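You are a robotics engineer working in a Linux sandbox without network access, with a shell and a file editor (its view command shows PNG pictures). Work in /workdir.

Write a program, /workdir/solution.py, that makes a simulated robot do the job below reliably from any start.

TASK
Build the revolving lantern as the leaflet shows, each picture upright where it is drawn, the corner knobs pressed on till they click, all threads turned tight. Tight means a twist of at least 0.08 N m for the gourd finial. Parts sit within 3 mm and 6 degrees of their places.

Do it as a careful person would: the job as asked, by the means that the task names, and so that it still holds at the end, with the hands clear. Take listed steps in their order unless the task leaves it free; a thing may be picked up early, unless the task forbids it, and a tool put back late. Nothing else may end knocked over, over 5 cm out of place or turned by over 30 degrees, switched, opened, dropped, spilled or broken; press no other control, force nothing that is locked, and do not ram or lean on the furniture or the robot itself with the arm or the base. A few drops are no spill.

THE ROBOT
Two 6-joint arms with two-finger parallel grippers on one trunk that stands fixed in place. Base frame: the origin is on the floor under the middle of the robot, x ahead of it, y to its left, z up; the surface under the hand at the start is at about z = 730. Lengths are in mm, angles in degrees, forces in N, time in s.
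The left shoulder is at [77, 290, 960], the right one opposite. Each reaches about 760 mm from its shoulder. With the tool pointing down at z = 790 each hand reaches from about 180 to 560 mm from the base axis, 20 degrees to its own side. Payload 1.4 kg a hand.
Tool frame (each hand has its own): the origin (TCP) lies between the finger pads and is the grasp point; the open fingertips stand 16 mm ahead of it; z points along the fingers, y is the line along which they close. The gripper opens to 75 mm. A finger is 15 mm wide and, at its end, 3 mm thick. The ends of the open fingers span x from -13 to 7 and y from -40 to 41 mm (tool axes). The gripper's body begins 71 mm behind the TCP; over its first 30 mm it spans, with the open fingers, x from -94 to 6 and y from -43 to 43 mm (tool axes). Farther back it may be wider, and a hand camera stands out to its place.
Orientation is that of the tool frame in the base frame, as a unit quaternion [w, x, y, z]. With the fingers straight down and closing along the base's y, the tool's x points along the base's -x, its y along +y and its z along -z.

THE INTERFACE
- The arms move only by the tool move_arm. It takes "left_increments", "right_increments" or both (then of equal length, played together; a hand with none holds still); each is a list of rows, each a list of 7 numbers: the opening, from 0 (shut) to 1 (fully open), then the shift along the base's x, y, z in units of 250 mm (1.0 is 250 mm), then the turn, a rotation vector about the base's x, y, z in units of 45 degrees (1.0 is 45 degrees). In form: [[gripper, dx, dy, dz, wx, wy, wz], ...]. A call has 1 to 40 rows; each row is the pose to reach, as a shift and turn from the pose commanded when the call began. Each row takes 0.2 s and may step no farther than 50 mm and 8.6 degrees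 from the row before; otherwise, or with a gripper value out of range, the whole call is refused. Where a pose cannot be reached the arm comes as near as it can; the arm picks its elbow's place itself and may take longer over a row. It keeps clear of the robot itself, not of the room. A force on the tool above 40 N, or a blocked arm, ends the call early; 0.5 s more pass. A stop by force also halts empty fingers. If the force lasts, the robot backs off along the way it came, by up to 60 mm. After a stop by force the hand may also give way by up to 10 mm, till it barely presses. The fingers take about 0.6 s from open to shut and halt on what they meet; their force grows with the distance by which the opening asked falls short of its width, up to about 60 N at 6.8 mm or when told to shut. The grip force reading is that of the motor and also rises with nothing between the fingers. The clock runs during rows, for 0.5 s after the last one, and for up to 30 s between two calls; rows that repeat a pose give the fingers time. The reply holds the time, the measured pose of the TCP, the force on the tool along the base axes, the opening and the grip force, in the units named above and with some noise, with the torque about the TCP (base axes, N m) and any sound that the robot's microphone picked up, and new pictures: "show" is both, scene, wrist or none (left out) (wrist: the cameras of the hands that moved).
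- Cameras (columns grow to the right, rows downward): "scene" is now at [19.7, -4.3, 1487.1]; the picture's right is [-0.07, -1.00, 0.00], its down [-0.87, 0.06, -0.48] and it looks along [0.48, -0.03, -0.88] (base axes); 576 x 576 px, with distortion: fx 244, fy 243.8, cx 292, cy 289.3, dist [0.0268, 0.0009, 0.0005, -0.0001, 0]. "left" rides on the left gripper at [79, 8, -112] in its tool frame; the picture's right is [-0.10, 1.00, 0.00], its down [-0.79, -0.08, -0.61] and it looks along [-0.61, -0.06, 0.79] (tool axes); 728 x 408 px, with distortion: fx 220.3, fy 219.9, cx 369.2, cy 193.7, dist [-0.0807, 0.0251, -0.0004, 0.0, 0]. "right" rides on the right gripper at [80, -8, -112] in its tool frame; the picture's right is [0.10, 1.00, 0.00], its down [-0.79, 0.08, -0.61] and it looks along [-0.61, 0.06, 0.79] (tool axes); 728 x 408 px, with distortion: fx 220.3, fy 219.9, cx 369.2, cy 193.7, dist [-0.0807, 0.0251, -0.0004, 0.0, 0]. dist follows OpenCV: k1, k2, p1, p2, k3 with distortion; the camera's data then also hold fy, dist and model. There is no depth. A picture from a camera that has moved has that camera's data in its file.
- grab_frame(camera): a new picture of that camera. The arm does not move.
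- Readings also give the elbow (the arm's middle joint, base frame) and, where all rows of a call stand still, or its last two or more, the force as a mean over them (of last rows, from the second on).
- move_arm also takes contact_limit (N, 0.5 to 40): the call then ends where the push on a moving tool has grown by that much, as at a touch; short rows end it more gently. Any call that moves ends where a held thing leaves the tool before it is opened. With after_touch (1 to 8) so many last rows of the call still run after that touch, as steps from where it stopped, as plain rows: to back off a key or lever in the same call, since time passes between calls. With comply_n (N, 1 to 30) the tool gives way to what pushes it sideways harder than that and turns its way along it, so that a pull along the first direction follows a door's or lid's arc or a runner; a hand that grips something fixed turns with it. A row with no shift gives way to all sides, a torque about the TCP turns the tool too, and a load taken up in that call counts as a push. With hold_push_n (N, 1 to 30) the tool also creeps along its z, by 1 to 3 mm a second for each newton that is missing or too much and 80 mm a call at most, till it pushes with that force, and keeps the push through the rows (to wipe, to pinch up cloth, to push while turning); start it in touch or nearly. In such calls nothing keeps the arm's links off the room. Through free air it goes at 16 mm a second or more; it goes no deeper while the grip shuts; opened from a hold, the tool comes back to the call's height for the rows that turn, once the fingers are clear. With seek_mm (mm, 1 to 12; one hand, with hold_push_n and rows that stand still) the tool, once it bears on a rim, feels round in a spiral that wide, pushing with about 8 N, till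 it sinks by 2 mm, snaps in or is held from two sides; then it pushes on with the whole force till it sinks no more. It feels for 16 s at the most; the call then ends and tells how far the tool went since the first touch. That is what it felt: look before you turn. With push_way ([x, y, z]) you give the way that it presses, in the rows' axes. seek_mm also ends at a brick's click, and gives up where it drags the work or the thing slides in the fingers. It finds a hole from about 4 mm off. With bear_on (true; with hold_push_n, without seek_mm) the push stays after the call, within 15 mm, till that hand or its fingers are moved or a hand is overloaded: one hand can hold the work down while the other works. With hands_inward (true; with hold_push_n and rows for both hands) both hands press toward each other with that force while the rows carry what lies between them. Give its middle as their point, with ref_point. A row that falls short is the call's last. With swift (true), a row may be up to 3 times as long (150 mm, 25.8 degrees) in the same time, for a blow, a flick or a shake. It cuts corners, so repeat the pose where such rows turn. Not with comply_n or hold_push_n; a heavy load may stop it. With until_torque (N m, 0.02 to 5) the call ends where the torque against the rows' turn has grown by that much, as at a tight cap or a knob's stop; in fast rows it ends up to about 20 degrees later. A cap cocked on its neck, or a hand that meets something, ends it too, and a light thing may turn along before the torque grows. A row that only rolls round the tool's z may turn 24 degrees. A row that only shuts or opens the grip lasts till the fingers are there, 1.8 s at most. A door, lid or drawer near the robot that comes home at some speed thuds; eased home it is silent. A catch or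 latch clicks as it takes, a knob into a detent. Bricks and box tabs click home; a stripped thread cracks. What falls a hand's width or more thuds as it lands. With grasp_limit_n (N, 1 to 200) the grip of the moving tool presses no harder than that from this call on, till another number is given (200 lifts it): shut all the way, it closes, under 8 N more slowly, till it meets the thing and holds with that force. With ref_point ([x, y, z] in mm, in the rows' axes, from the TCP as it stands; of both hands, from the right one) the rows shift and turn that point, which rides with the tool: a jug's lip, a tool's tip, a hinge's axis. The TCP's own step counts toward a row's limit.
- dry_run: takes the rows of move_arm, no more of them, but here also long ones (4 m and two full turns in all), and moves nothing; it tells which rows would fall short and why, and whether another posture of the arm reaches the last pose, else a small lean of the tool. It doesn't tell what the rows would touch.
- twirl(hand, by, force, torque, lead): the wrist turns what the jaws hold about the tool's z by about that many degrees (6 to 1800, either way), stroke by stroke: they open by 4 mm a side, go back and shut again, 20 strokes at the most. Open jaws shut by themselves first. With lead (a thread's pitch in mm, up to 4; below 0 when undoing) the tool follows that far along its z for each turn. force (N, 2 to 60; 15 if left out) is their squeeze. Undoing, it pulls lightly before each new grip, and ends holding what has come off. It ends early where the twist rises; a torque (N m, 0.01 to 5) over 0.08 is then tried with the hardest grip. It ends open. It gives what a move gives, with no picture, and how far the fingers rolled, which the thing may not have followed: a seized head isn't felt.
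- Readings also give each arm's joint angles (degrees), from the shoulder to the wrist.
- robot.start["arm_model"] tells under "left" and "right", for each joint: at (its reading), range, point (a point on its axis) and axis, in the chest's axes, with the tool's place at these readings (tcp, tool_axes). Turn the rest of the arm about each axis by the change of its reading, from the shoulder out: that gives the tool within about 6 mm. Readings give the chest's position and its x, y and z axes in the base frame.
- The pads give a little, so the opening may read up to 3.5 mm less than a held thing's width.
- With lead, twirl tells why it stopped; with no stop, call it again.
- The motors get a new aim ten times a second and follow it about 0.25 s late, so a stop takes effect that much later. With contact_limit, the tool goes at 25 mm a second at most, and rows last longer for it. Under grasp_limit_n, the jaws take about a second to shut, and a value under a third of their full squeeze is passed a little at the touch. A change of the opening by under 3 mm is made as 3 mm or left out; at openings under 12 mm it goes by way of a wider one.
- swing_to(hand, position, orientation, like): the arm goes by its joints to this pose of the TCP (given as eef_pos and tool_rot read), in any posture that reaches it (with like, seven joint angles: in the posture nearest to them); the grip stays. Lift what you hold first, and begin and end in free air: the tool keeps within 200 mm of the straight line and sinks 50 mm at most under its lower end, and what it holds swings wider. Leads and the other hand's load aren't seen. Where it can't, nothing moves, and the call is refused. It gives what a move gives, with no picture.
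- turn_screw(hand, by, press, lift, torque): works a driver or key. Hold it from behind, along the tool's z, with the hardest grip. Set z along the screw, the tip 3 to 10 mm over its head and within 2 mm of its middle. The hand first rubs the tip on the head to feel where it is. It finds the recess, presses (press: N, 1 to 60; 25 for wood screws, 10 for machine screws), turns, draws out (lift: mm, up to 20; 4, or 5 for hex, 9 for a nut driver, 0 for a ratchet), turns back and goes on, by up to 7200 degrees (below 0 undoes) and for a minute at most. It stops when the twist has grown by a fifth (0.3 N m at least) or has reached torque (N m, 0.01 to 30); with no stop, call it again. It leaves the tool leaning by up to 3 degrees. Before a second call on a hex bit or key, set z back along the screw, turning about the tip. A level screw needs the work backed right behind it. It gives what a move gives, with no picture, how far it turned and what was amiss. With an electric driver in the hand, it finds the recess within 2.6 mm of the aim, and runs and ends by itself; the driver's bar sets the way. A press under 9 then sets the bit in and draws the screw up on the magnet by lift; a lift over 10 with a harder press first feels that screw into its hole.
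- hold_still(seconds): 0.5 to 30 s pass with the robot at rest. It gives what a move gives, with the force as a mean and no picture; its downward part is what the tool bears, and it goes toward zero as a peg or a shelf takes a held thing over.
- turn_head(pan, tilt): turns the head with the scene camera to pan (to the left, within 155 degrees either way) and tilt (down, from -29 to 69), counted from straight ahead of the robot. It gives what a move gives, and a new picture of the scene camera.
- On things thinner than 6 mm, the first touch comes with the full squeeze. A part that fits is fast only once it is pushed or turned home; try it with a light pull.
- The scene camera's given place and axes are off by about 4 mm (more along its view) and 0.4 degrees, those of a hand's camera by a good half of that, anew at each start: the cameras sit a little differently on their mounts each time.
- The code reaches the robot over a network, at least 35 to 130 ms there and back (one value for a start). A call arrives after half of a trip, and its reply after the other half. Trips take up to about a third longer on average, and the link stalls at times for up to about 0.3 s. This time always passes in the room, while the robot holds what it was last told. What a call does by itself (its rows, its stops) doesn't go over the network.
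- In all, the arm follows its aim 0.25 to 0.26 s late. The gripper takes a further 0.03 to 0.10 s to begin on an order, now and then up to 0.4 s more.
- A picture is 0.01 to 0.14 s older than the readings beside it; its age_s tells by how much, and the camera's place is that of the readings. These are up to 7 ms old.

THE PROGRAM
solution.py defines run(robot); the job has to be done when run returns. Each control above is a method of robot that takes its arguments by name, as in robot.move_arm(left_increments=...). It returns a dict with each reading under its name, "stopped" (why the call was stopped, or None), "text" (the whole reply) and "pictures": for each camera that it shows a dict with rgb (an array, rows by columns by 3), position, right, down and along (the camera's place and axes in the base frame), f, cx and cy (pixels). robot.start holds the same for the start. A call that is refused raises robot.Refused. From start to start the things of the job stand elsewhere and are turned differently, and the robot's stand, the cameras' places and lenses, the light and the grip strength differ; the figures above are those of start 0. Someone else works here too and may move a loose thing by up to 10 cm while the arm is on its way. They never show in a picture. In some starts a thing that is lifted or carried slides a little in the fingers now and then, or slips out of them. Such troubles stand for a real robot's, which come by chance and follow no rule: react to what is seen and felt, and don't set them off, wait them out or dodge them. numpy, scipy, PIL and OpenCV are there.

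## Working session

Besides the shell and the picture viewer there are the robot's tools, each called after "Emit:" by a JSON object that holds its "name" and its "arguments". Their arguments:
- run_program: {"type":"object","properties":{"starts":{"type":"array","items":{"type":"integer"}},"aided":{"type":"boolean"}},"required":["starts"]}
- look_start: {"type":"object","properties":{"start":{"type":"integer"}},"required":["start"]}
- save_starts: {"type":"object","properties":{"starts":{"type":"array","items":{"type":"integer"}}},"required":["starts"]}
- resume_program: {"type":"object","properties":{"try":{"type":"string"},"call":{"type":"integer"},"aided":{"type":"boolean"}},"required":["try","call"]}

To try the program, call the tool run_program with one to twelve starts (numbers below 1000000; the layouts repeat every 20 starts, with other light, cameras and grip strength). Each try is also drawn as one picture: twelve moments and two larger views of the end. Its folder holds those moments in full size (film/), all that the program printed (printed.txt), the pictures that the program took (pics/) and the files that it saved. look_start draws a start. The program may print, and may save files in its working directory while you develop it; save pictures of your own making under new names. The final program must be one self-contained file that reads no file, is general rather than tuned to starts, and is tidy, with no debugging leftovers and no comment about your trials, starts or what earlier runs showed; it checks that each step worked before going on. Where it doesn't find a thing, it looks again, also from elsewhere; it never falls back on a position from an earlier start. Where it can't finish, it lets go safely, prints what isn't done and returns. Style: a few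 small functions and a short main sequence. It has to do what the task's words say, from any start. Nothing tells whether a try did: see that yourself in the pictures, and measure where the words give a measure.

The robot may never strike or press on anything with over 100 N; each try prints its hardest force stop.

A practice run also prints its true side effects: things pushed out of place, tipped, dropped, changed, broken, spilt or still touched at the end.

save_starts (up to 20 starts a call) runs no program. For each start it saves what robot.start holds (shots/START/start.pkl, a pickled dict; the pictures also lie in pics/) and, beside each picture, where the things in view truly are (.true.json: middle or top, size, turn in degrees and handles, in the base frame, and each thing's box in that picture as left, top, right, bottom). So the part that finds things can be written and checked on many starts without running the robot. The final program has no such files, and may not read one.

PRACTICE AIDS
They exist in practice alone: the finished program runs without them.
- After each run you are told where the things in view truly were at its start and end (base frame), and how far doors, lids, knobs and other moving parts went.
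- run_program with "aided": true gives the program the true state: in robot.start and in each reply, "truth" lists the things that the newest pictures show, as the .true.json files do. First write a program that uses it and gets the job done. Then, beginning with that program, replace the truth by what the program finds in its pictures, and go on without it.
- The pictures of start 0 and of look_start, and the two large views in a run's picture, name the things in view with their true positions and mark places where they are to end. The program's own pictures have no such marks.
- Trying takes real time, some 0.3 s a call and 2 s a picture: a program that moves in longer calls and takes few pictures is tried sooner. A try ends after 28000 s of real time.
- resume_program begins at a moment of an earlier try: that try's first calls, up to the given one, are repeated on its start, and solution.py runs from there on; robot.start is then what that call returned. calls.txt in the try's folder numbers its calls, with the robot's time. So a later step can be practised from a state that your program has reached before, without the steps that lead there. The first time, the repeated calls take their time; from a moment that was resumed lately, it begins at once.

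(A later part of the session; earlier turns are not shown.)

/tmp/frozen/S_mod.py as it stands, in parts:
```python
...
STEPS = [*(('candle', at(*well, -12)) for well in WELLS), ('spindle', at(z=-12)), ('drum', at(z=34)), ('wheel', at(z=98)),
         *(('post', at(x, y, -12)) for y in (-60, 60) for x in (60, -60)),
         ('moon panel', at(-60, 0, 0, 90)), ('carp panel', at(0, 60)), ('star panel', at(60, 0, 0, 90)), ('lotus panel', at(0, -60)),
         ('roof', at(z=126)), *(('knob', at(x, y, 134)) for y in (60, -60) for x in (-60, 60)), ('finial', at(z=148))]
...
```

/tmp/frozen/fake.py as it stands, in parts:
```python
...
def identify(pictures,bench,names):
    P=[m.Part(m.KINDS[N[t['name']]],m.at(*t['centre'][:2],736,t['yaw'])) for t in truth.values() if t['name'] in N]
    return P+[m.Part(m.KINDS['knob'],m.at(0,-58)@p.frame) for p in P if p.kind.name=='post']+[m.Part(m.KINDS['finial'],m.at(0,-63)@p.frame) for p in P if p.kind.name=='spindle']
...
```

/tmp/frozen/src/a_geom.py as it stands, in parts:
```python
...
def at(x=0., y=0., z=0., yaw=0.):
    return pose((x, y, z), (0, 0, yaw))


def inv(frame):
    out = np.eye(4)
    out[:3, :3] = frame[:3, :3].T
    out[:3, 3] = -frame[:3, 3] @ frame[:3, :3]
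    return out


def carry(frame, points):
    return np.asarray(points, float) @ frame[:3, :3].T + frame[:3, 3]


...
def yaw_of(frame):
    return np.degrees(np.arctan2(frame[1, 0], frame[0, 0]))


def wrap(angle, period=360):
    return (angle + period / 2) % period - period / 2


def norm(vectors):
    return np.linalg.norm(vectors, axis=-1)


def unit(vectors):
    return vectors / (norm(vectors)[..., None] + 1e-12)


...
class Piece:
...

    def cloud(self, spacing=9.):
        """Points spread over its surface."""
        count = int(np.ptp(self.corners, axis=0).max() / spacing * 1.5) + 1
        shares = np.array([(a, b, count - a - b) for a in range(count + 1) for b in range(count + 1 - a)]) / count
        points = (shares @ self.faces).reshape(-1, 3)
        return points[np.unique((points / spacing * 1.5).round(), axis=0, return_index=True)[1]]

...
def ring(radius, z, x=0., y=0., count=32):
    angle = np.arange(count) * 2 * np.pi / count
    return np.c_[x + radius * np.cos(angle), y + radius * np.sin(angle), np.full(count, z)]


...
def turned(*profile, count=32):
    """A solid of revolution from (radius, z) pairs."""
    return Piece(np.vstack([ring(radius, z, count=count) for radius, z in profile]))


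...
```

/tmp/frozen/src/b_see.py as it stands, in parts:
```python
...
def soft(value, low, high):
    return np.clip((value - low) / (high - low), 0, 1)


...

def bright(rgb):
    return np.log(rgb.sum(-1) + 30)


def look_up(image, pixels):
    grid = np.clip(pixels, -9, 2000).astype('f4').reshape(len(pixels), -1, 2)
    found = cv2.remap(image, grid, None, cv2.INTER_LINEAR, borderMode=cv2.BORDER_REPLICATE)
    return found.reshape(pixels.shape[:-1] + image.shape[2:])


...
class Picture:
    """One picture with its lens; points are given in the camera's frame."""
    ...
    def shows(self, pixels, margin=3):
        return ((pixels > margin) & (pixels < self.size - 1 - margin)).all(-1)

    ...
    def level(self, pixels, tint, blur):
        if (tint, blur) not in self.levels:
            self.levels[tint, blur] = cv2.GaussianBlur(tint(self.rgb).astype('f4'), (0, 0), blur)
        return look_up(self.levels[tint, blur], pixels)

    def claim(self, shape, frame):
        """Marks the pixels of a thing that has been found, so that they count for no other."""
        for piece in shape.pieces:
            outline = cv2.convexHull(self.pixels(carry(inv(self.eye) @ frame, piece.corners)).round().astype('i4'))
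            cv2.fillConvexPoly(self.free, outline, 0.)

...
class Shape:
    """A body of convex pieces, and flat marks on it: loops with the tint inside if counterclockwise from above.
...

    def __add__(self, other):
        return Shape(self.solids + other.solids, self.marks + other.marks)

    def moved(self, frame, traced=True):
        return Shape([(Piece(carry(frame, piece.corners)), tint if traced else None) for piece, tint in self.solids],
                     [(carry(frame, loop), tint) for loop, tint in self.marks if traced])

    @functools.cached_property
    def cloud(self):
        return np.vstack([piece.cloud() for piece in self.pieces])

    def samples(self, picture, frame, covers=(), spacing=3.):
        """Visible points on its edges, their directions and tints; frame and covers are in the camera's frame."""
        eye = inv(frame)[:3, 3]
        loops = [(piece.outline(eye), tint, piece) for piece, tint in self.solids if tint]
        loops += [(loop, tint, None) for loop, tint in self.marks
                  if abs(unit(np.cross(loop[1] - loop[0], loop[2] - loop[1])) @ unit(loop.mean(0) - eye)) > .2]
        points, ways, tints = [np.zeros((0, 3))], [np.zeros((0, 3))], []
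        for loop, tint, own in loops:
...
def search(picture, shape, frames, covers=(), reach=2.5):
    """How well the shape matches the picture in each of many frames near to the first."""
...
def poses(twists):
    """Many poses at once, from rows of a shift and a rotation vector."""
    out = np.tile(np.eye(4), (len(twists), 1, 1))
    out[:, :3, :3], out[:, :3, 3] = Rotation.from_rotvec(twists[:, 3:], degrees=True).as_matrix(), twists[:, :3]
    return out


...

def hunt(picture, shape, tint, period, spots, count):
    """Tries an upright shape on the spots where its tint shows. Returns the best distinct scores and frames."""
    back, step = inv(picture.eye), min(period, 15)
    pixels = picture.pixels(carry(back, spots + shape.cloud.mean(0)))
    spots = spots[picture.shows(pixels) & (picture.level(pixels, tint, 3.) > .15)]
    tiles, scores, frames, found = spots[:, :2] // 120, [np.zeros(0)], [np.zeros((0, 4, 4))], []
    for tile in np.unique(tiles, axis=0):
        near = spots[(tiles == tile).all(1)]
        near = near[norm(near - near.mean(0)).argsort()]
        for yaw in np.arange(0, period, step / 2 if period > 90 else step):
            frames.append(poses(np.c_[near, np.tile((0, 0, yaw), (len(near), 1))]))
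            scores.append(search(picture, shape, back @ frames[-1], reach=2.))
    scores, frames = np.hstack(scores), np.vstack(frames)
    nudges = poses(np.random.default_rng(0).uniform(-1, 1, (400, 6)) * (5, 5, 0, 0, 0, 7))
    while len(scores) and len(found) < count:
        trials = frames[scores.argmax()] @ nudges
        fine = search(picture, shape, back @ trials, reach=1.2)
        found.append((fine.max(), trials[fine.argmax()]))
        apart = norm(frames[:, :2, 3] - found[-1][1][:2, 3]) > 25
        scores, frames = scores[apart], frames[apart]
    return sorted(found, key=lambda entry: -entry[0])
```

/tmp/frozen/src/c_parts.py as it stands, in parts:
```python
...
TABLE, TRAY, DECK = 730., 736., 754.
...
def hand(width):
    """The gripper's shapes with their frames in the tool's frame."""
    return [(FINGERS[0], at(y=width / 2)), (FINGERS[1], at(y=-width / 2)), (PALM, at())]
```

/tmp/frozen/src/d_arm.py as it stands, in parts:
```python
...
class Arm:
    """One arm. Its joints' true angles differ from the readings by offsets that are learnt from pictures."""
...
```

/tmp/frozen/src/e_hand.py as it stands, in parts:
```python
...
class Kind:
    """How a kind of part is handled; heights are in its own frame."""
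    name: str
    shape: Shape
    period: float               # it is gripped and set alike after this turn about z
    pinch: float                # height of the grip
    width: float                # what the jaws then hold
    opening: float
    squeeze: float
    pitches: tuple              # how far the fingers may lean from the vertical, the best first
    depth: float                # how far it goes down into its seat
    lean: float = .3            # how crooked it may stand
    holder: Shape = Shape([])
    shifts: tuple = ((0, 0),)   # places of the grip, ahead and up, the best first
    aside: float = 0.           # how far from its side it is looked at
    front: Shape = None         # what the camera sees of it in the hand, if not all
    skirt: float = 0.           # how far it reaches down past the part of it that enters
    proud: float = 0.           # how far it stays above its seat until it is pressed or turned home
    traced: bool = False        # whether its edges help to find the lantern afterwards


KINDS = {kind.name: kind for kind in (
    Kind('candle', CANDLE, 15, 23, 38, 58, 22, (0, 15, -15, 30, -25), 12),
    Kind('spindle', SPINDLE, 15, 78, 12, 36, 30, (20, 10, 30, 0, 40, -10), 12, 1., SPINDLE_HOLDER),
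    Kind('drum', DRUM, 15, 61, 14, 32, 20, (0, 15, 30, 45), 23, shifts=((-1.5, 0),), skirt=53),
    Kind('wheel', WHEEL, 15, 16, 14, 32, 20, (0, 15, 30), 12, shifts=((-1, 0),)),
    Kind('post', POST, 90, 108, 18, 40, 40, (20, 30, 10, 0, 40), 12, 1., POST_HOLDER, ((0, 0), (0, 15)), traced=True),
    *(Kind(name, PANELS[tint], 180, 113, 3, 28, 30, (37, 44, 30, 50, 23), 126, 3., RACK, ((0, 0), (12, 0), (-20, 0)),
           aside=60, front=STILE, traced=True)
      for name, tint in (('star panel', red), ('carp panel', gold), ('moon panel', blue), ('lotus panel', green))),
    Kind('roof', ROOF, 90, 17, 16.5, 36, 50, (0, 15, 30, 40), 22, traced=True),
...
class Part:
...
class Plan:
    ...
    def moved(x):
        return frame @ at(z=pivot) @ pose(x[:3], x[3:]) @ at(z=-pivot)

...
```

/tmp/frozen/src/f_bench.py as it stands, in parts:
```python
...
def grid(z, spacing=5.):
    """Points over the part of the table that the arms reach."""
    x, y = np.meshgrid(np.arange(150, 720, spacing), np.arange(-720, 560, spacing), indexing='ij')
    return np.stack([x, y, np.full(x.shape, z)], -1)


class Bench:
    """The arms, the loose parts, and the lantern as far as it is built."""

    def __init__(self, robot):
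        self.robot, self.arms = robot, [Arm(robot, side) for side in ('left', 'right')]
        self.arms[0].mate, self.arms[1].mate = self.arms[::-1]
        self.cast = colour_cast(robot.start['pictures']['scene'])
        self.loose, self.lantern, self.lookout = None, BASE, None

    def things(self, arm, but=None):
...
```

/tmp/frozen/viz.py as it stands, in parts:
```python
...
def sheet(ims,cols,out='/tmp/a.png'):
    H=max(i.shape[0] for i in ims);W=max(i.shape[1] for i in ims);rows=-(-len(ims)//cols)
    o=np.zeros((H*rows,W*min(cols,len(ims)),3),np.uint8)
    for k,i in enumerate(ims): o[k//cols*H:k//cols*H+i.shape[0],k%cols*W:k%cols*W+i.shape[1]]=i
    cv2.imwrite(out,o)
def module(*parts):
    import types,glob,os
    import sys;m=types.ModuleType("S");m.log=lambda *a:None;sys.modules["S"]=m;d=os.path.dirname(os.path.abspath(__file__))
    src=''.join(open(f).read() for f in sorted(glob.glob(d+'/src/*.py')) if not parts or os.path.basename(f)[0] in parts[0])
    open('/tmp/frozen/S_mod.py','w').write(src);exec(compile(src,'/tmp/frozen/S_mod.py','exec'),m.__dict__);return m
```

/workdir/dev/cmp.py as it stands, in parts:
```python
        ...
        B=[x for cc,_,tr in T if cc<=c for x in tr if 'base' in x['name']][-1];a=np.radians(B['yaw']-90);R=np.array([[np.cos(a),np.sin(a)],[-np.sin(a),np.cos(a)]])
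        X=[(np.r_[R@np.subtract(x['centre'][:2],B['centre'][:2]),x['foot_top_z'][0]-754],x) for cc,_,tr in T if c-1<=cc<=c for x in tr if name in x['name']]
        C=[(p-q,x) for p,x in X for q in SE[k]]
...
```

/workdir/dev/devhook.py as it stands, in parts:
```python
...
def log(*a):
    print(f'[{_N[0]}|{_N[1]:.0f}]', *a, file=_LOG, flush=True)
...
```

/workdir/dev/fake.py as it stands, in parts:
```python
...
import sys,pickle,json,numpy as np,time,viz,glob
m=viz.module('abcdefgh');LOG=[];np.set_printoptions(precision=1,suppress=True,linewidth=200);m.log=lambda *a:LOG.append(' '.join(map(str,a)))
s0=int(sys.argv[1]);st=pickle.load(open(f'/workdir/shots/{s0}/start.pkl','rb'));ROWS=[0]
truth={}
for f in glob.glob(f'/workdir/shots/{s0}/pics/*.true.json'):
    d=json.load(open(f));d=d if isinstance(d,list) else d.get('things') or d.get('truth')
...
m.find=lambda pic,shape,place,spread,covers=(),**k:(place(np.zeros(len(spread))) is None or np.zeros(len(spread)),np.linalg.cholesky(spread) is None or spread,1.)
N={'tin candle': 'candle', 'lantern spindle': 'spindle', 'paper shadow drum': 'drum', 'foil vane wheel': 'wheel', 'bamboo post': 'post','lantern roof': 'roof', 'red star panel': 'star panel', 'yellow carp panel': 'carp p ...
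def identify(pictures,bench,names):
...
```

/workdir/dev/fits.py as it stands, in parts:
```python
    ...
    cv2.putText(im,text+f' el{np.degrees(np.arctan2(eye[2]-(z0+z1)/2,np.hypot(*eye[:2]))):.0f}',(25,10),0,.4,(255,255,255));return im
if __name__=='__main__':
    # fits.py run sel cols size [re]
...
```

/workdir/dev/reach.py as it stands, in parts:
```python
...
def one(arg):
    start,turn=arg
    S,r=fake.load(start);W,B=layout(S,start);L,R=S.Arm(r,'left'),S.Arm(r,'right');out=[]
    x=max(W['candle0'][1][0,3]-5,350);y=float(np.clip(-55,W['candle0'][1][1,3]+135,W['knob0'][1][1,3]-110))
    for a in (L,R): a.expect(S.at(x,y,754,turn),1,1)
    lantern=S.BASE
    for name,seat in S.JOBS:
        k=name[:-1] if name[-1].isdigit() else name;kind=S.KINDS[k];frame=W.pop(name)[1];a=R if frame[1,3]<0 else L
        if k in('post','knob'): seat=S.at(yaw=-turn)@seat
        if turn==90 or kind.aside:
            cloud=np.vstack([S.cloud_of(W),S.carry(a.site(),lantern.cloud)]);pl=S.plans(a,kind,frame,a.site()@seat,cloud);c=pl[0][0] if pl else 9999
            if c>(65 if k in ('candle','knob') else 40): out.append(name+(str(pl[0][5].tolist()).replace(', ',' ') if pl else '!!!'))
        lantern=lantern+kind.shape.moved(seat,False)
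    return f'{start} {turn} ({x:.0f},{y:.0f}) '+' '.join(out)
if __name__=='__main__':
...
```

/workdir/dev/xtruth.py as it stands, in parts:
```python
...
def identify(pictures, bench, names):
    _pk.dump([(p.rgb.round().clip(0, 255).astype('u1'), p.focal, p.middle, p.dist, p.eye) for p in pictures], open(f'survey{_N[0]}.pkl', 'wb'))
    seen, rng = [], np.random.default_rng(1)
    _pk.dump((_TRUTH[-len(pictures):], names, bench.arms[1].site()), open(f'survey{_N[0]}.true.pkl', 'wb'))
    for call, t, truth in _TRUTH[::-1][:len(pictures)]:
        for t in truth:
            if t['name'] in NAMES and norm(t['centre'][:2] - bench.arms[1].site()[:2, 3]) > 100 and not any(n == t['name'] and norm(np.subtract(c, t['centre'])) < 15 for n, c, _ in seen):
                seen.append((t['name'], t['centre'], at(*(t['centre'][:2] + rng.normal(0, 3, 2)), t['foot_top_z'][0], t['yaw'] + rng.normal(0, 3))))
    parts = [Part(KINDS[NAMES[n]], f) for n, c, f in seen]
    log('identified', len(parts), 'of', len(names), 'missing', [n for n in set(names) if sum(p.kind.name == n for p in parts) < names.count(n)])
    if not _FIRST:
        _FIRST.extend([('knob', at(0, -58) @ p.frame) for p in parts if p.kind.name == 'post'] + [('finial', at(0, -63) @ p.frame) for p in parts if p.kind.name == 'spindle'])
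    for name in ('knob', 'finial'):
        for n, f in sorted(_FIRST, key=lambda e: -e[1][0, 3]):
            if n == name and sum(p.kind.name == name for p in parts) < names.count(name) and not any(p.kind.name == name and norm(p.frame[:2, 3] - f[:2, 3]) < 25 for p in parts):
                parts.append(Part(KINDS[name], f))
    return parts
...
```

View /tmp/a.png

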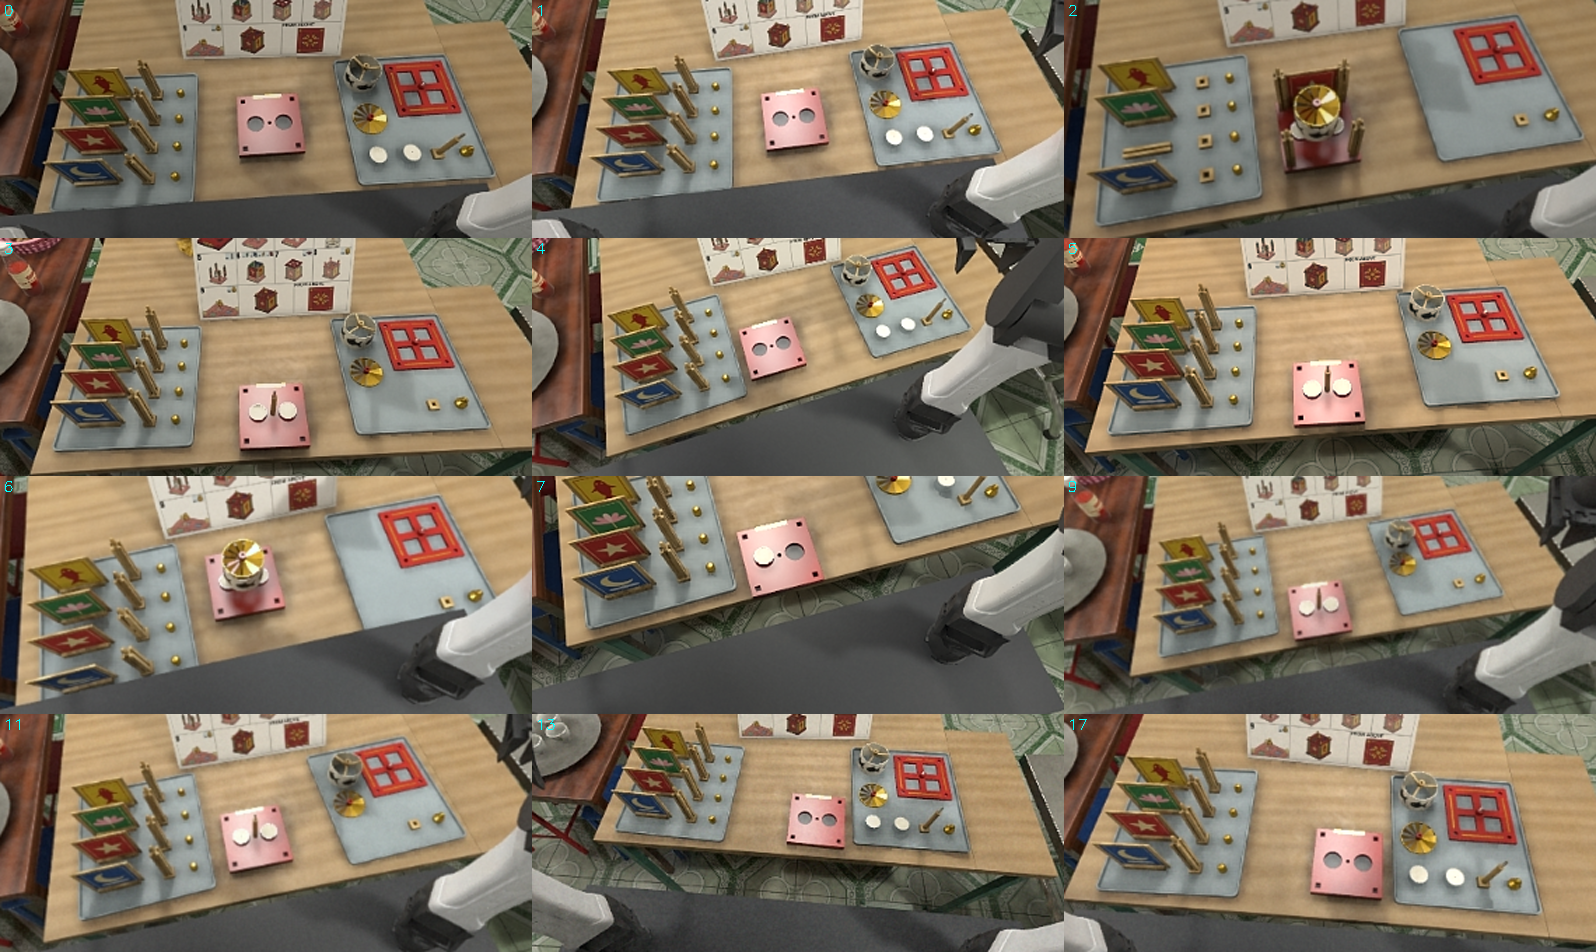

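```bash
cd /workdir/dev; cat /tmp/frozen/out.txt | tail -5; ls -la /tmp/look*.pkl; cat > t47.py <<'E'
"""identify test: t47.py files..."""
import pickle,sys,cv2,numpy as np,glob,viz,time,types
S=viz.module('abcdefgh');np.set_printoptions(precision=2,suppress=True,linewidth=200)
N={'tin candle': 'candle', 'lantern spindle': 'spindle', 'paper shadow drum': 'drum', 'foil vane wheel': 'wheel', 'bamboo post': 'post','lantern roof': 'roof', 'red star panel': 'star panel', 'yellow carp panel': 'carp panel','blue moon panel': 'moon panel', 'green lotus panel': 'lotus panel'}
def load(f):
    raw=pickle.load(open(f,'rb'));TR,names,site=pickle.load(open(f.replace('.pkl','.true.pkl'),'rb'));pics=[]
    for rgb,focal,middle,dist,eye in raw:
        pics.append(S.Picture(dict(rgb=rgb,f=focal[0],fy=focal[1],cx=middle[0],cy=middle[1],dist=dist,position=eye[:3,3],right=eye[:3,0],down=eye[:3,1],along=eye[:3,2])))
    true=[]
    for _,_,tr in TR:
        for t in tr:
            if t['name'] in N and np.linalg.norm(t['centre'][:2]-site[:2,3])>100 and not any(n==N[t['name']] and np.linalg.norm(fr[:2,3]-t['centre'][:2])<15 for n,fr in true): true.append((N[t['name']],S.at(*t['centre'][:2],736,t['yaw'])))
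    s0=int(f.split('start')[1].split('/')[0])
    first={}
    for g in glob.glob(f'/workdir/shots/{s0}/pics/*.true.json')+sorted(glob.glob(f'/workdir/runs/036_start{s0}/survey*.true.pkl'),key=lambda g:len(g))[:1]:
        import json
        if g.endswith('json'): d=json.load(open(g));d=d if isinstance(d,list) else d.get('things') or d.get('truth')
        else: d=[t for _,_,tr in pickle.load(open(g,'rb'))[0] for t in tr]
        for t in d:
            if t['name'] in('bamboo post','lantern spindle') and abs(t['foot_top_z'][0]-736)<3: first[t['name'],round(t['centre'][0]/30)]=S.at(*t['centre'][:2],736,t['yaw'])
    for (n,_),fr in first.items():
        e=('knob',S.at(0,-58)@fr) if n=='bamboo post' else ('finial',S.at(0,-63)@fr)
        if not any(m==e[0] and np.linalg.norm(g[:2,3]-e[1][:2,3])<15 for m,g in true): true.append(e)
    lantern=S.BASE
    done=S.STEPS[:len(S.STEPS)-len(names)]
    for n,seat in done: lantern=lantern+S.KINDS[n].shape.moved(seat,S.KINDS[n].traced)
    return pics,names,site,true,lantern,s0
if __name__=='__main__':
  for f in sys.argv[1:]:
    pics,names,site,true,lantern,s0=load(f);st=pickle.load(open(f'/workdir/shots/{s0}/start.pkl','rb'))
    mount=S.Arm(types.SimpleNamespace(start=st),'left').mount,S.Arm(types.SimpleNamespace(start=st),'right').mount
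    for p in pics:
        p.claim(lantern,site);p.claim(S.STAND,np.eye(4))
        if p is not pics[0]:
            for sh,fr in S.hand(75): p.claim(sh,p.eye@S.inv(mount[p.eye[1,3]<0])@fr)
    L=[];S.log=lambda *a:L.append(a)
    t=time.time();parts=S.identify(pics,names);out=[]
    for _,name,merits in L:
        n=names.count(name);errs=[]
        for p in parts:
            if p.kind.name==name:
                c=[(np.linalg.norm(fr[:2,3]-p.frame[:2,3]),S.wrap(S.yaw_of(S.inv(fr)@p.frame)+90*('panel' in name),p.kind.period)) for m,fr in true if m==name]
                errs.append(min(c) if c else (-1,0))
        e=max(errs) if errs else (999,0);y=max(abs(y) for _,y in errs) if errs and S.KINDS[name].period>15 else 0
        out.append(f"{name[:4]} {merits[n-1] if len(merits)>=n else -1:.2f}/{merits[n] if len(merits)>n else -1:.2f} {e[0]:.0f}"+(f",{y:.0f}" if y else '')+('!!!' if e[0]>14 or len(errs)<n else ''))
    print(f[14:-4],len(pics),f'{time.time()-t:.0f}s',' | '.join(out),flush=True)
E
python3 - <<'E'
import re
p='/workdir/dev/src/f_bench.py';s=open(p).read()
s=s.replace('''class Bench:
''','''def identify(pictures, names):
    """The parts with these names, the large ones first. What one picture suggests has to hold up in the others."""
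    parts, spots = [], grid(TRAY).reshape(-1, 3)
    for kind in sorted({KINDS[name] for name in names}, key=lambda kind: (-len(kind.shape.cloud), kind.name)):
        shape, count, guesses, found = kind.shape + kind.holder, names.count(kind.name), [], []
        for picture in pictures:
            for _, frame in hunt(picture, shape, kind.tint, kind.period, spots, count + 1):
                if all(norm((frame - guess)[:2, 3]) > 6 or abs(wrap(yaw_of(inv(guess) @ frame), kind.period)) > 10 for guess in guesses):
                    guesses.append(frame)
        for merit, frame in sorted((confirm(pictures, shape, guess) for guess in guesses), key=lambda entry: -entry[0]):
            if all(norm((frame - other)[:2, 3]) > 25 for _, other in found):
                found.append((merit, frame))
        log('identify', kind.name, np.array([merit for merit, _ in found[:count + 2]]))
        for merit, frame in found[:count]:
            parts.append(Part(kind, frame))
            for picture in pictures:
                picture.claim(shape, frame)
    return parts


class Bench:
''')
open(p,'w').write(s)
p='/workdir/dev/src/b_see.py';s=open(p).read()
a=s.index('def hunt(')
s=s[:a]+'''def sharpen(picture, shape, frame):
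    """The best score of an upright shape near a frame, and the frame that gives it."""
    trials = frame @ poses(np.random.default_rng(0).uniform(-1, 1, (400, 6)) * (6, 6, 0, 0, 0, 7))
    scores = search(picture, shape, inv(picture.eye) @ trials, reach=1.2)
    return scores.max(), trials[scores.argmax()]


def hunt(picture, shape, tint, period, spots, count):
    """Tries an upright shape on the spots where its tint shows. Returns the best distinct scores and frames."""
    back, step = inv(picture.eye), min(period, 15)
    ahead = carry(back, spots + shape.cloud.mean(0))
    pixels = picture.pixels(ahead)
    spots = spots[(ahead[:, 2] > 80) & picture.shows(pixels) & (picture.level(pixels, tint, 3.) * look_up(picture.free, pixels) > .15)]
    tiles, scores, frames, found = spots[:, :2] // 120, [np.zeros(0)], [np.zeros((0, 4, 4))], []
    for tile in np.unique(tiles, axis=0):
        near = spots[(tiles == tile).all(1)]
        near = near[norm(near - near.mean(0)).argsort()]
        for yaw in np.arange(0, period, step / 2 if period > 90 else step):
            frames.append(poses(np.c_[near, np.tile((0, 0, yaw), (len(near), 1))]))
            scores.append(search(picture, shape, back @ frames[-1], reach=2.))
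    scores, frames = np.hstack(scores), np.vstack(frames)
    while len(scores) and len(found) < count:
        found.append(sharpen(picture, shape, frames[scores.argmax()]))
        apart = norm(frames[:, :2, 3] - found[-1][1][:2, 3]) > 25
        scores, frames = scores[apart], frames[apart]
    return sorted(found, key=lambda entry: -entry[0])


def confirm(pictures, shape, frame):
    """How much all the pictures speak for an upright shape near a frame, and the frame that they agree on."""
    merit, frames, weights = 0, [], []
    for picture in pictures:
        pixels = picture.pixels(carry(inv(picture.eye) @ frame, shape.cloud))
        inside = picture.shows(pixels)
        score, best = sharpen(picture, shape, frame)
        merit += score * inside.mean() - .1 * (inside * look_up(picture.free, pixels)).mean()
        frames.append(best)
        weights.append(max(score * inside.mean(), .01) ** 3)
    place = np.average([best[:3, 3] for best in frames], 0, weights)
    return merit, at(*place, yaw_of(frames[np.argmax(weights)]))
'''
s=s.replace('''def bright(rgb):''','''def pale(rgb):
    return soft(rgb.min(-1) / rgb.max(-1).clip(1), .7, .8) * soft(rgb[..., 0] - rgb[..., 2], -12, 0)


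def bright(rgb):''')
open(p,'w').write(s)
p='/workdir/dev/src/e_hand.py';s=open(p).read()
s=s.replace('''    shape: Shape
''','''    shape: Shape
    tint: object                # what shows at its middle
''')
for k,t in (('CANDLE','pale'),('SPINDLE','yellow'),('DRUM','pale'),('WHEEL','gold'),('POST','yellow'),('PANELS[tint]','tint'),('ROOF','red'),('KNOB','gold'),('FINIAL','gold')):
    s=s.replace(f", {k}, ",f", {k}, {t}, ",1)
open(p,'w').write(s)
E
grep -n "Kind(" src/e_hand.py; timeout 550 python3 t47.py ../runs/036_start0/survey64.pkl ../runs/036_start6/survey63.pkl
```

```text
cpu 162.8480498790741 sim 1241.6000000000001
-rw-r--r-- 1 agent agent 86697 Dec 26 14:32 /tmp/look0.pkl
29:    Kind('candle', CANDLE, pale, 15, 23, 38, 58, 22, (0, 15, -15, 30, -25), 12),
30:    Kind('spindle', SPINDLE, yellow, 15, 78, 12, 36, 30, (20, 10, 30, 0, 40, -10), 12, 1., SPINDLE_HOLDER),
31:    Kind('drum', DRUM, pale, 15, 61, 14, 32, 20, (0, 15, 30, 45), 23, shifts=((-1.5, 0),), skirt=53),
32:    Kind('wheel', WHEEL, gold, 15, 16, 14, 32, 20, (0, 15, 30), 12, shifts=((-1, 0),)),
33:    Kind('post', POST, yellow, 90, 108, 18, 40, 40, (20, 30, 10, 0, 40), 12, 1., POST_HOLDER, ((0, 0), (0, 15)), traced=True),
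34:    *(Kind(name, PANELS[tint], tint, 180, 113, 3, 28, 30, (37, 44, 30, 50, 23), 126, 3., RACK, ((0, 0), (12, 0), (-20, 0)),
37:    Kind('roof', ROOF, red, 90, 17, 16.5, 36, 50, (0, 15, 30, 40), 22, traced=True),
38:    Kind('knob', KNOB, gold, 15, 12, 18, 38, 40, (0, 10, 20, 30, 40, -10), 14, proud=2.5),
39:    Kind('finial', FINIAL, gold, 15, 9, 24.5, 44, 20, (0, 10, -10), 8, shifts=((-2, 0),), proud=6))}/tmp/S_mod.py:220: RuntimeWarning: invalid value encountered in cast
  outline = cv2.convexHull(self.pixels(carry(inv(self.eye) @ frame, piece.corners)).round().astype('i4'))
Traceback (most recent call last):
  File "/workdir/dev/t47.py", line 35, in <module>
    for sh,fr in S.hand(75): p.claim(sh,p.eye@S.inv(mount[p.eye[1,3]<0])@fr)
                                                    ~~~~~^^^^^^^^^^^^^^
TypeError: tuple indices must be integers or slices, not numpy.bool
```

```bash
cd /workdir/dev; python3 - <<'E'
p='/workdir/dev/src/b_see.py';s=open(p).read()
s=s.replace('''            outline = cv2.convexHull(self.pixels(carry(inv(self.eye) @ frame, piece.corners)).round().astype('i4'))
            cv2.fillConvexPoly(self.free, outline, 0.)
''','''            points = carry(inv(self.eye) @ frame, np.vstack([piece.corners, piece.cloud]))
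            points = points[unit(points)[:, 2] > .35]
            if len(points):
                cv2.fillConvexPoly(self.free, cv2.convexHull(self.pixels(points).round().astype('i4')), 0.)
''')
s=s.replace("np.vstack([piece.cloud() for piece in self.pieces])","np.vstack([piece.cloud for piece in self.pieces])")
open(p,'w').write(s)
p='/workdir/dev/src/a_geom.py';s=open(p).read()
s=s.replace('''    def cloud(self, spacing=9.):
        """Points spread over its surface."""
        count = int(np.ptp(self.corners, axis=0).max() / spacing * 1.5) + 1''','''    @functools.cached_property
    def cloud(self):
        """Points spread over its surface, about 6 mm apart."""
        count = int(np.ptp(self.corners, axis=0).max() / 6) + 1''').replace("(points / spacing * 1.5).round()","(points / 6).round()")
open(p,'w').write(s)
E
sed -i 's/mount\[p.eye\[1,3\]<0\]/mount[int(p.eye[1,3]<0)]/' t47.py; timeout 550 python3 t47.py ../runs/036_start0/survey64.pkl ../runs/036_start6/survey63.pkl
```

```text
art0/survey64 5 26s roof 0.84/0.17 3,0 | drum 0.42/0.20 286!!! | post 0.86/0.30 4,8 | carp 0.63/0.31 5,89 | lotu 0.77/0.10 2,87 | moon 0.80/0.04 5,90 | star 0.79/0.30 3,90 | whee 1.11/0.06 3 | cand 1.13/0.78 3 | spin 1.13/0.47 3 | fini 0.70/0.52 4 | knob 1.03/-0.01 3
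art6/survey63 5 24s roof 0.55/0.06 2,0 | drum 0.32/0.22 284!!! | post 0.83/0.17 7,9 | carp 0.51/0.09 0,88 | lotu 0.61/-0.06 7,86 | moon 0.15/0.08 3,88 | star 0.70/0.01 6,89 | whee 0.94/-0.04 1 | cand 0.42/0.40 197!!! | spin 0.67/0.52 3 | fini 0.40/0.27 3 | knob 0.37/0.15 10
```

```bash
cd /workdir/dev; cat > t48.py <<'E'
from t47 import *
ims=[]
for f in sys.argv[1:]:
    pics,names,site,true,lantern,s0=load(f)
    fr=[fr for n,fr in true if n=='drum'][0]
    for p in (pics[0],pics[-2],pics[-1]):
        u=p.pixels(S.carry(S.inv(p.eye)@fr,(-60,0,20))).round().astype(int);h=45 if p is pics[0] else 110
        c=np.pad(p.rgb,((200,200),(200,200),(0,0)))[u[1]+200-h:u[1]+200+h,u[0]+200-h:u[0]+200+h]
        c=cv2.resize(c,(260,260),interpolation=cv2.INTER_CUBIC).clip(0,255)
        ims+=[c[...,::-1].astype('u1'),np.repeat((S.pale(c)*255).astype('u1')[...,None],3,2)]
viz.sheet(ims,6)
E
python3 - <<'E'
p='/workdir/dev/src/b_see.py';s=open(p).read()
a=s.index('def pale');b=s.index('def bright')
s=s[:a]+'''def pale(rgb):
    """White or grey, against the bluish tray and the yellowish table."""
    r, _, b = np.moveaxis(rgb, -1, 0)
    return soft((r - b) / (r + b + 30), -.03, 0) * (1 - soft((r - b) / (r + b + 30), .1, .18))


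'''+s[b:]
open(p,'w').write(s)
E
python3 t48.py ../runs/036_start0/survey64.pkl ../runs/036_start6/survey63.pkl ../runs/036_start9/survey93.pkl ../runs/036_start3/survey64.pkl
```

```text
(no output)
```

View /tmp/a.png

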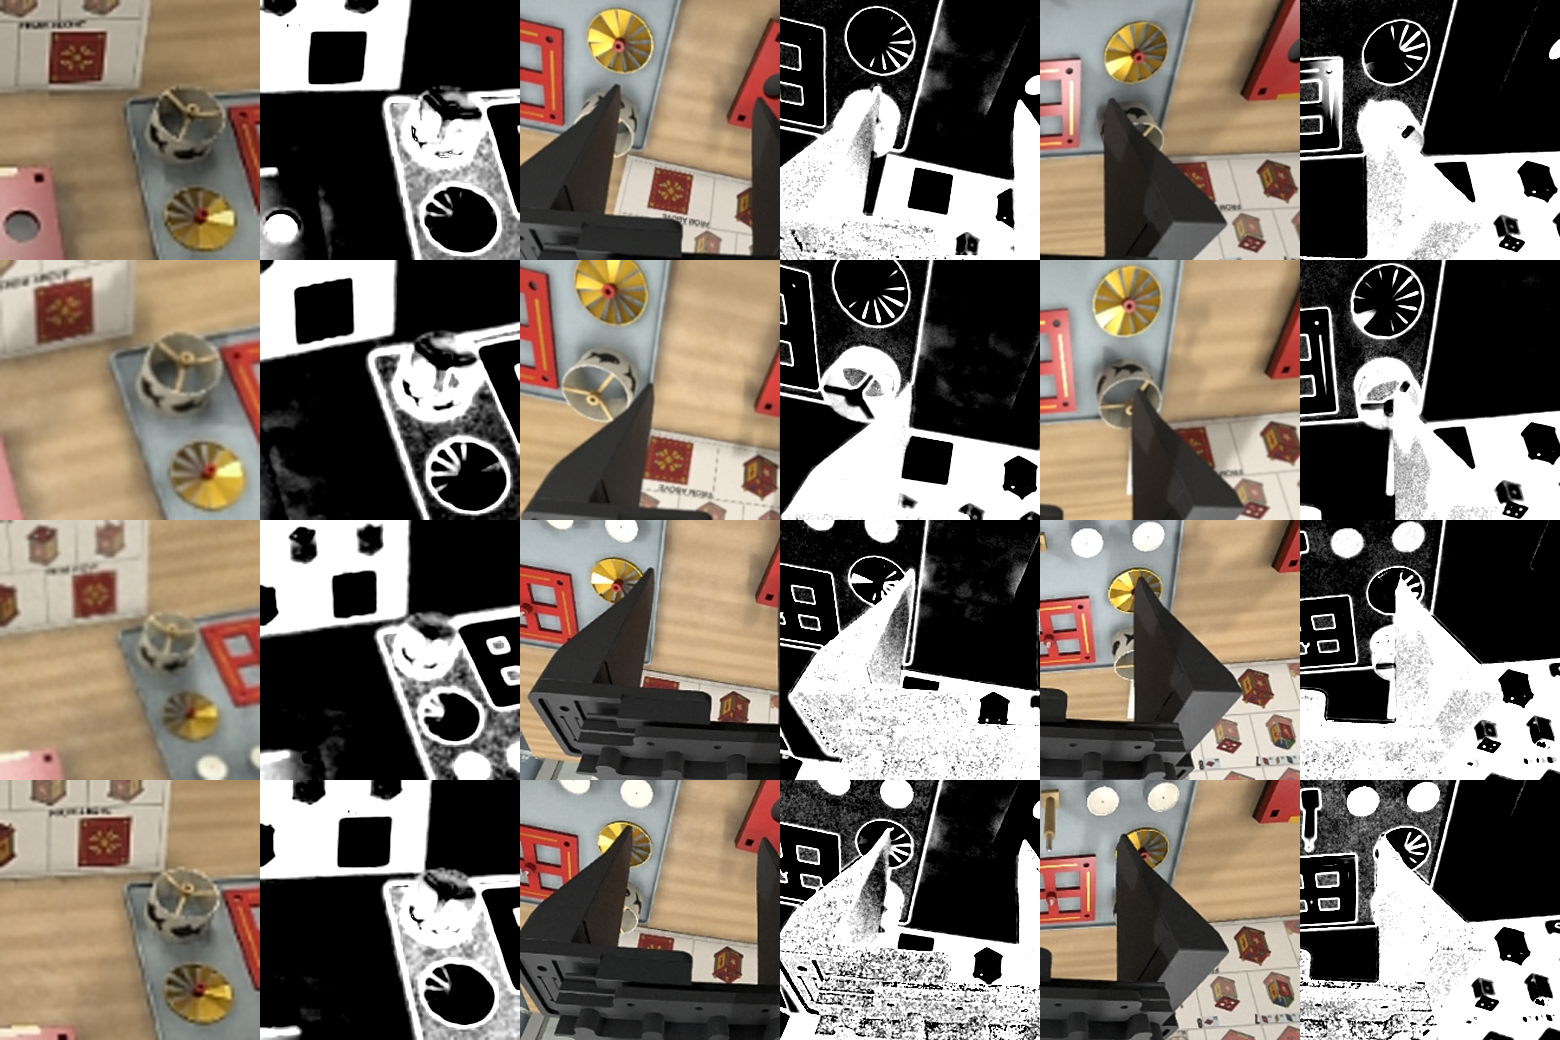

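```bash
cd /workdir/dev; cat > t49.py <<'E'
"""per-kind scores by view: t49.py file kinds"""
from t47 import *
f=sys.argv[1];pics,names,site,true,lantern,s0=load(f);st=pickle.load(open(f'/workdir/shots/{s0}/start.pkl','rb'))
mount=S.Arm(types.SimpleNamespace(start=st),'left').mount,S.Arm(types.SimpleNamespace(start=st),'right').mount
for p in pics:
    p.claim(lantern,site);p.claim(S.STAND,np.eye(4))
    if p is not pics[0]:
        for sh,fr in S.hand(75): p.claim(sh,p.eye@S.inv(mount[int(p.eye[1,3]<0)])@fr)
_c=S.confirm;R=[]
def confirm(pictures,shape,frame):
    out=_c(pictures,shape,frame);R.append((out[0],out[1][:2,3],S.yaw_of(out[1]),np.array([_c([p],shape,frame)[0] for p in pictures])));return out
def log(_,name,m):
    if name[:4] in sys.argv[2]:
        print(name,[fr[:2,3] for n,fr in true if n==name]);seen=[]
        for r in sorted(R,key=lambda r:-r[0]):
            if all(np.linalg.norm(r[1]-q)>25 for q in seen) and len(seen)<names.count(name)+3: seen.append(r[1]);print(f'   {r[0]:.2f}',r[1].round(),round(r[2]),r[3])
    R.clear()
S.confirm=confirm;S.log=log;S.identify(pics,names)
ims=[(p.rgb*(.5+.5*p.free[...,None])).clip(0,255).astype('u1')[...,::-1] for p in pics];ims[0]=cv2.resize(ims[0][200:404,110:474],None,fx=2,fy=2);viz.sheet(ims,2)
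E
python3 - <<'E'
p='/workdir/dev/src/b_see.py';s=open(p).read()
a=s.index('def pale');b=s.index('def bright')
s=s[:a]+'''def pale(rgb):
    return 1 - soft(np.ptp(rgb, axis=-1) / (rgb.max(-1) + 30), .2, .35)


def dark(rgb):
    return -bright(rgb)


'''+s[b:]
open(p,'w').write(s)
p='/workdir/dev/src/c_parts.py';s=open(p).read()
s=s.replace('''WHEEL =''','''DRUM_AFAR = Shape([(turned((7, 53), (7, 64)), yellow), (turned((40.5, 0), (40.5, 52)), dark)], [(ring(37, 52), dark)])
WHEEL =''')
open(p,'w').write(s)
p='/workdir/dev/src/f_bench.py';s=open(p).read()
s=s.replace("shape, count, guesses, found = kind.shape + kind.holder,","shape, count, guesses, found = DRUM_AFAR if kind.name == 'drum' else kind.shape + kind.holder,")
open(p,'w').write(s)
E
python3 t49.py ../runs/036_start0/survey64.pkl drum,cand,spin,fini; python3 t49.py ../runs/036_start6/survey63.pkl drum,cand,spin,fini,moon,knob
```

```text
drum [array([ 470., -300.])]
   0.33 [570. -39.] 10 [ 0.25  0.    0.03  0.06 -0.  ]
   0.12 [351. 356.] 0 [0.07 0.   0.   0.05 0.  ]
   0.12 [222. 491.] 3 [ 0.17  0.   -0.05  0.    0.  ]
   0.04 [412. 441.] 14 [ 0.01 -0.04 -0.04  0.11  0.  ]
candle [array([ 260., -290.]), array([ 260., -365.])]
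   1.20 [ 258. -292.] -7 [0.43 0.13 0.   0.34 0.3 ]
   1.13 [ 259. -368.] 0 [0.44 0.06 0.   0.31 0.32]
   0.78 [ 452. -288.] 5 [0.29 0.22 0.   0.08 0.19]
   0.49 [464. 162.] 3 [0.03 0.15 0.2  0.08 0.03]
   0.35 [ 667. -194.] 0 [ 0.1   0.   -0.1   0.35  0.  ]
spindle [array([ 260., -430.])]
   1.13 [ 257. -429.] 1 [ 0.48 -0.    0.    0.38  0.28]
   0.47 [241. 182.] 9 [-0.05  0.48  0.07 -0.03  0.  ]
   0.34 [ 251. -478.] -9 [ 0.05  0.    0.   -0.01  0.3 ]
   0.28 [221. 143.] -1 [ 0.49 -0.06 -0.04 -0.1   0.  ]
finial [array([ 260., -493.])]
   0.70 [ 258. -497.] -12 [0.42 0.   0.   0.   0.27]
   0.52 [443. 145.] -10 [ 0.2  -0.01  0.04  0.15  0.13]
   0.35 [375. 165.] -8 [0.1  0.09 0.15 0.01 0.  ]
   0.32 [304. 153.] -1 [0.21 0.04 0.06 0.01 0.  ]
drum [array([ 420., -350.])]
   0.24 [517. -94.] 12 [ 0.21  0.06 -0.09  0.08 -0.02]
   0.18 [ 520. -234.] 0 [ 0.23  0.01  0.01 -0.03 -0.03]
   0.17 [370. 409.] -13 [ 0.02 -0.02 -0.01  0.17  0.  ]
   0.01 [676. 234.] -4 [-0.1   0.02  0.    0.    0.09]
moon panel [array([200., 266.])]
   0.15 [200. 269.] 90 [0.12 0.02 0.02 0.   0.  ]
   0.08 [248. 384.] 1 [ 0.05 -0.01  0.03  0.    0.  ]
   -0.10 [274. 441.] -2 [-0.06 -0.05  0.02 -0.01  0.  ]
   -0.10 [338. 440.] -1 [-0.04 -0.08  0.04 -0.03  0.  ]
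candle [array([ 210., -340.]), array([ 210., -415.])]
   0.46 [ 407. -327.] -8 [0.23 0.14 0.   0.07 0.02]
   0.42 [ 212. -332.] 9 [ 0.37 -0.03  0.    0.06  0.02]
   0.40 [ 212. -407.] 9 [0.38 0.   0.   0.   0.02]
   0.30 [ 557. -635.] -8 [-0.01  0.37  0.   -0.07  0.  ]
   0.30 [596. -41.] -9 [ 0.02  0.    0.01  0.28 -0.01]
spindle [array([ 210., -480.])]
   0.67 [ 211. -477.] -4 [0.31 0.   0.   0.   0.36]
   0.52 [188.  92.] 11 [ 0.53  0.09  0.   -0.1   0.  ]
   0.37 [393.  50.] -4 [ 0.09 -0.05  0.06  0.14  0.13]
   0.29 [358. 278.] 1 [0.01 0.   0.08 0.2  0.  ]
finial [array([ 210., -543.])]
   0.40 [ 209. -546.] 5 [0.14 0.   0.   0.   0.26]
   0.27 [273. 105.] -9 [0.14 0.02 0.07 0.04 0.  ]
   0.23 [337. 118.] 1 [ 0.11  0.08  0.1  -0.06  0.  ]
   0.03 [411.  88.] -1 [-0.1  -0.   -0.06  0.15  0.05]
knob [array([206.,  98.]), array([276., 100.]), array([346., 103.]), array([416., 105.])]
   0.94 [280. 106.] 5 [0.28 0.26 0.16 0.24 0.  ]
   0.88 [349. 107.] -8 [0.24 0.22 0.19 0.23 0.  ]
   0.47 [211. 106.] 2 [ 0.29  0.08 -0.01  0.11  0.  ]
   0.37 [418. 102.] -9 [0.04 0.   0.01 0.22 0.09]
   0.15 [ 215. -534.] -12 [ 0.21  0.    0.    0.   -0.05]
   -0.04 [ 546. -290.] -9 [-0.1   0.06  0.    0.    0.  ]
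   -0.05 [ 556. -253.] -7 [ 0.06 -0.1  -0.06  0.06  0.  ]
```

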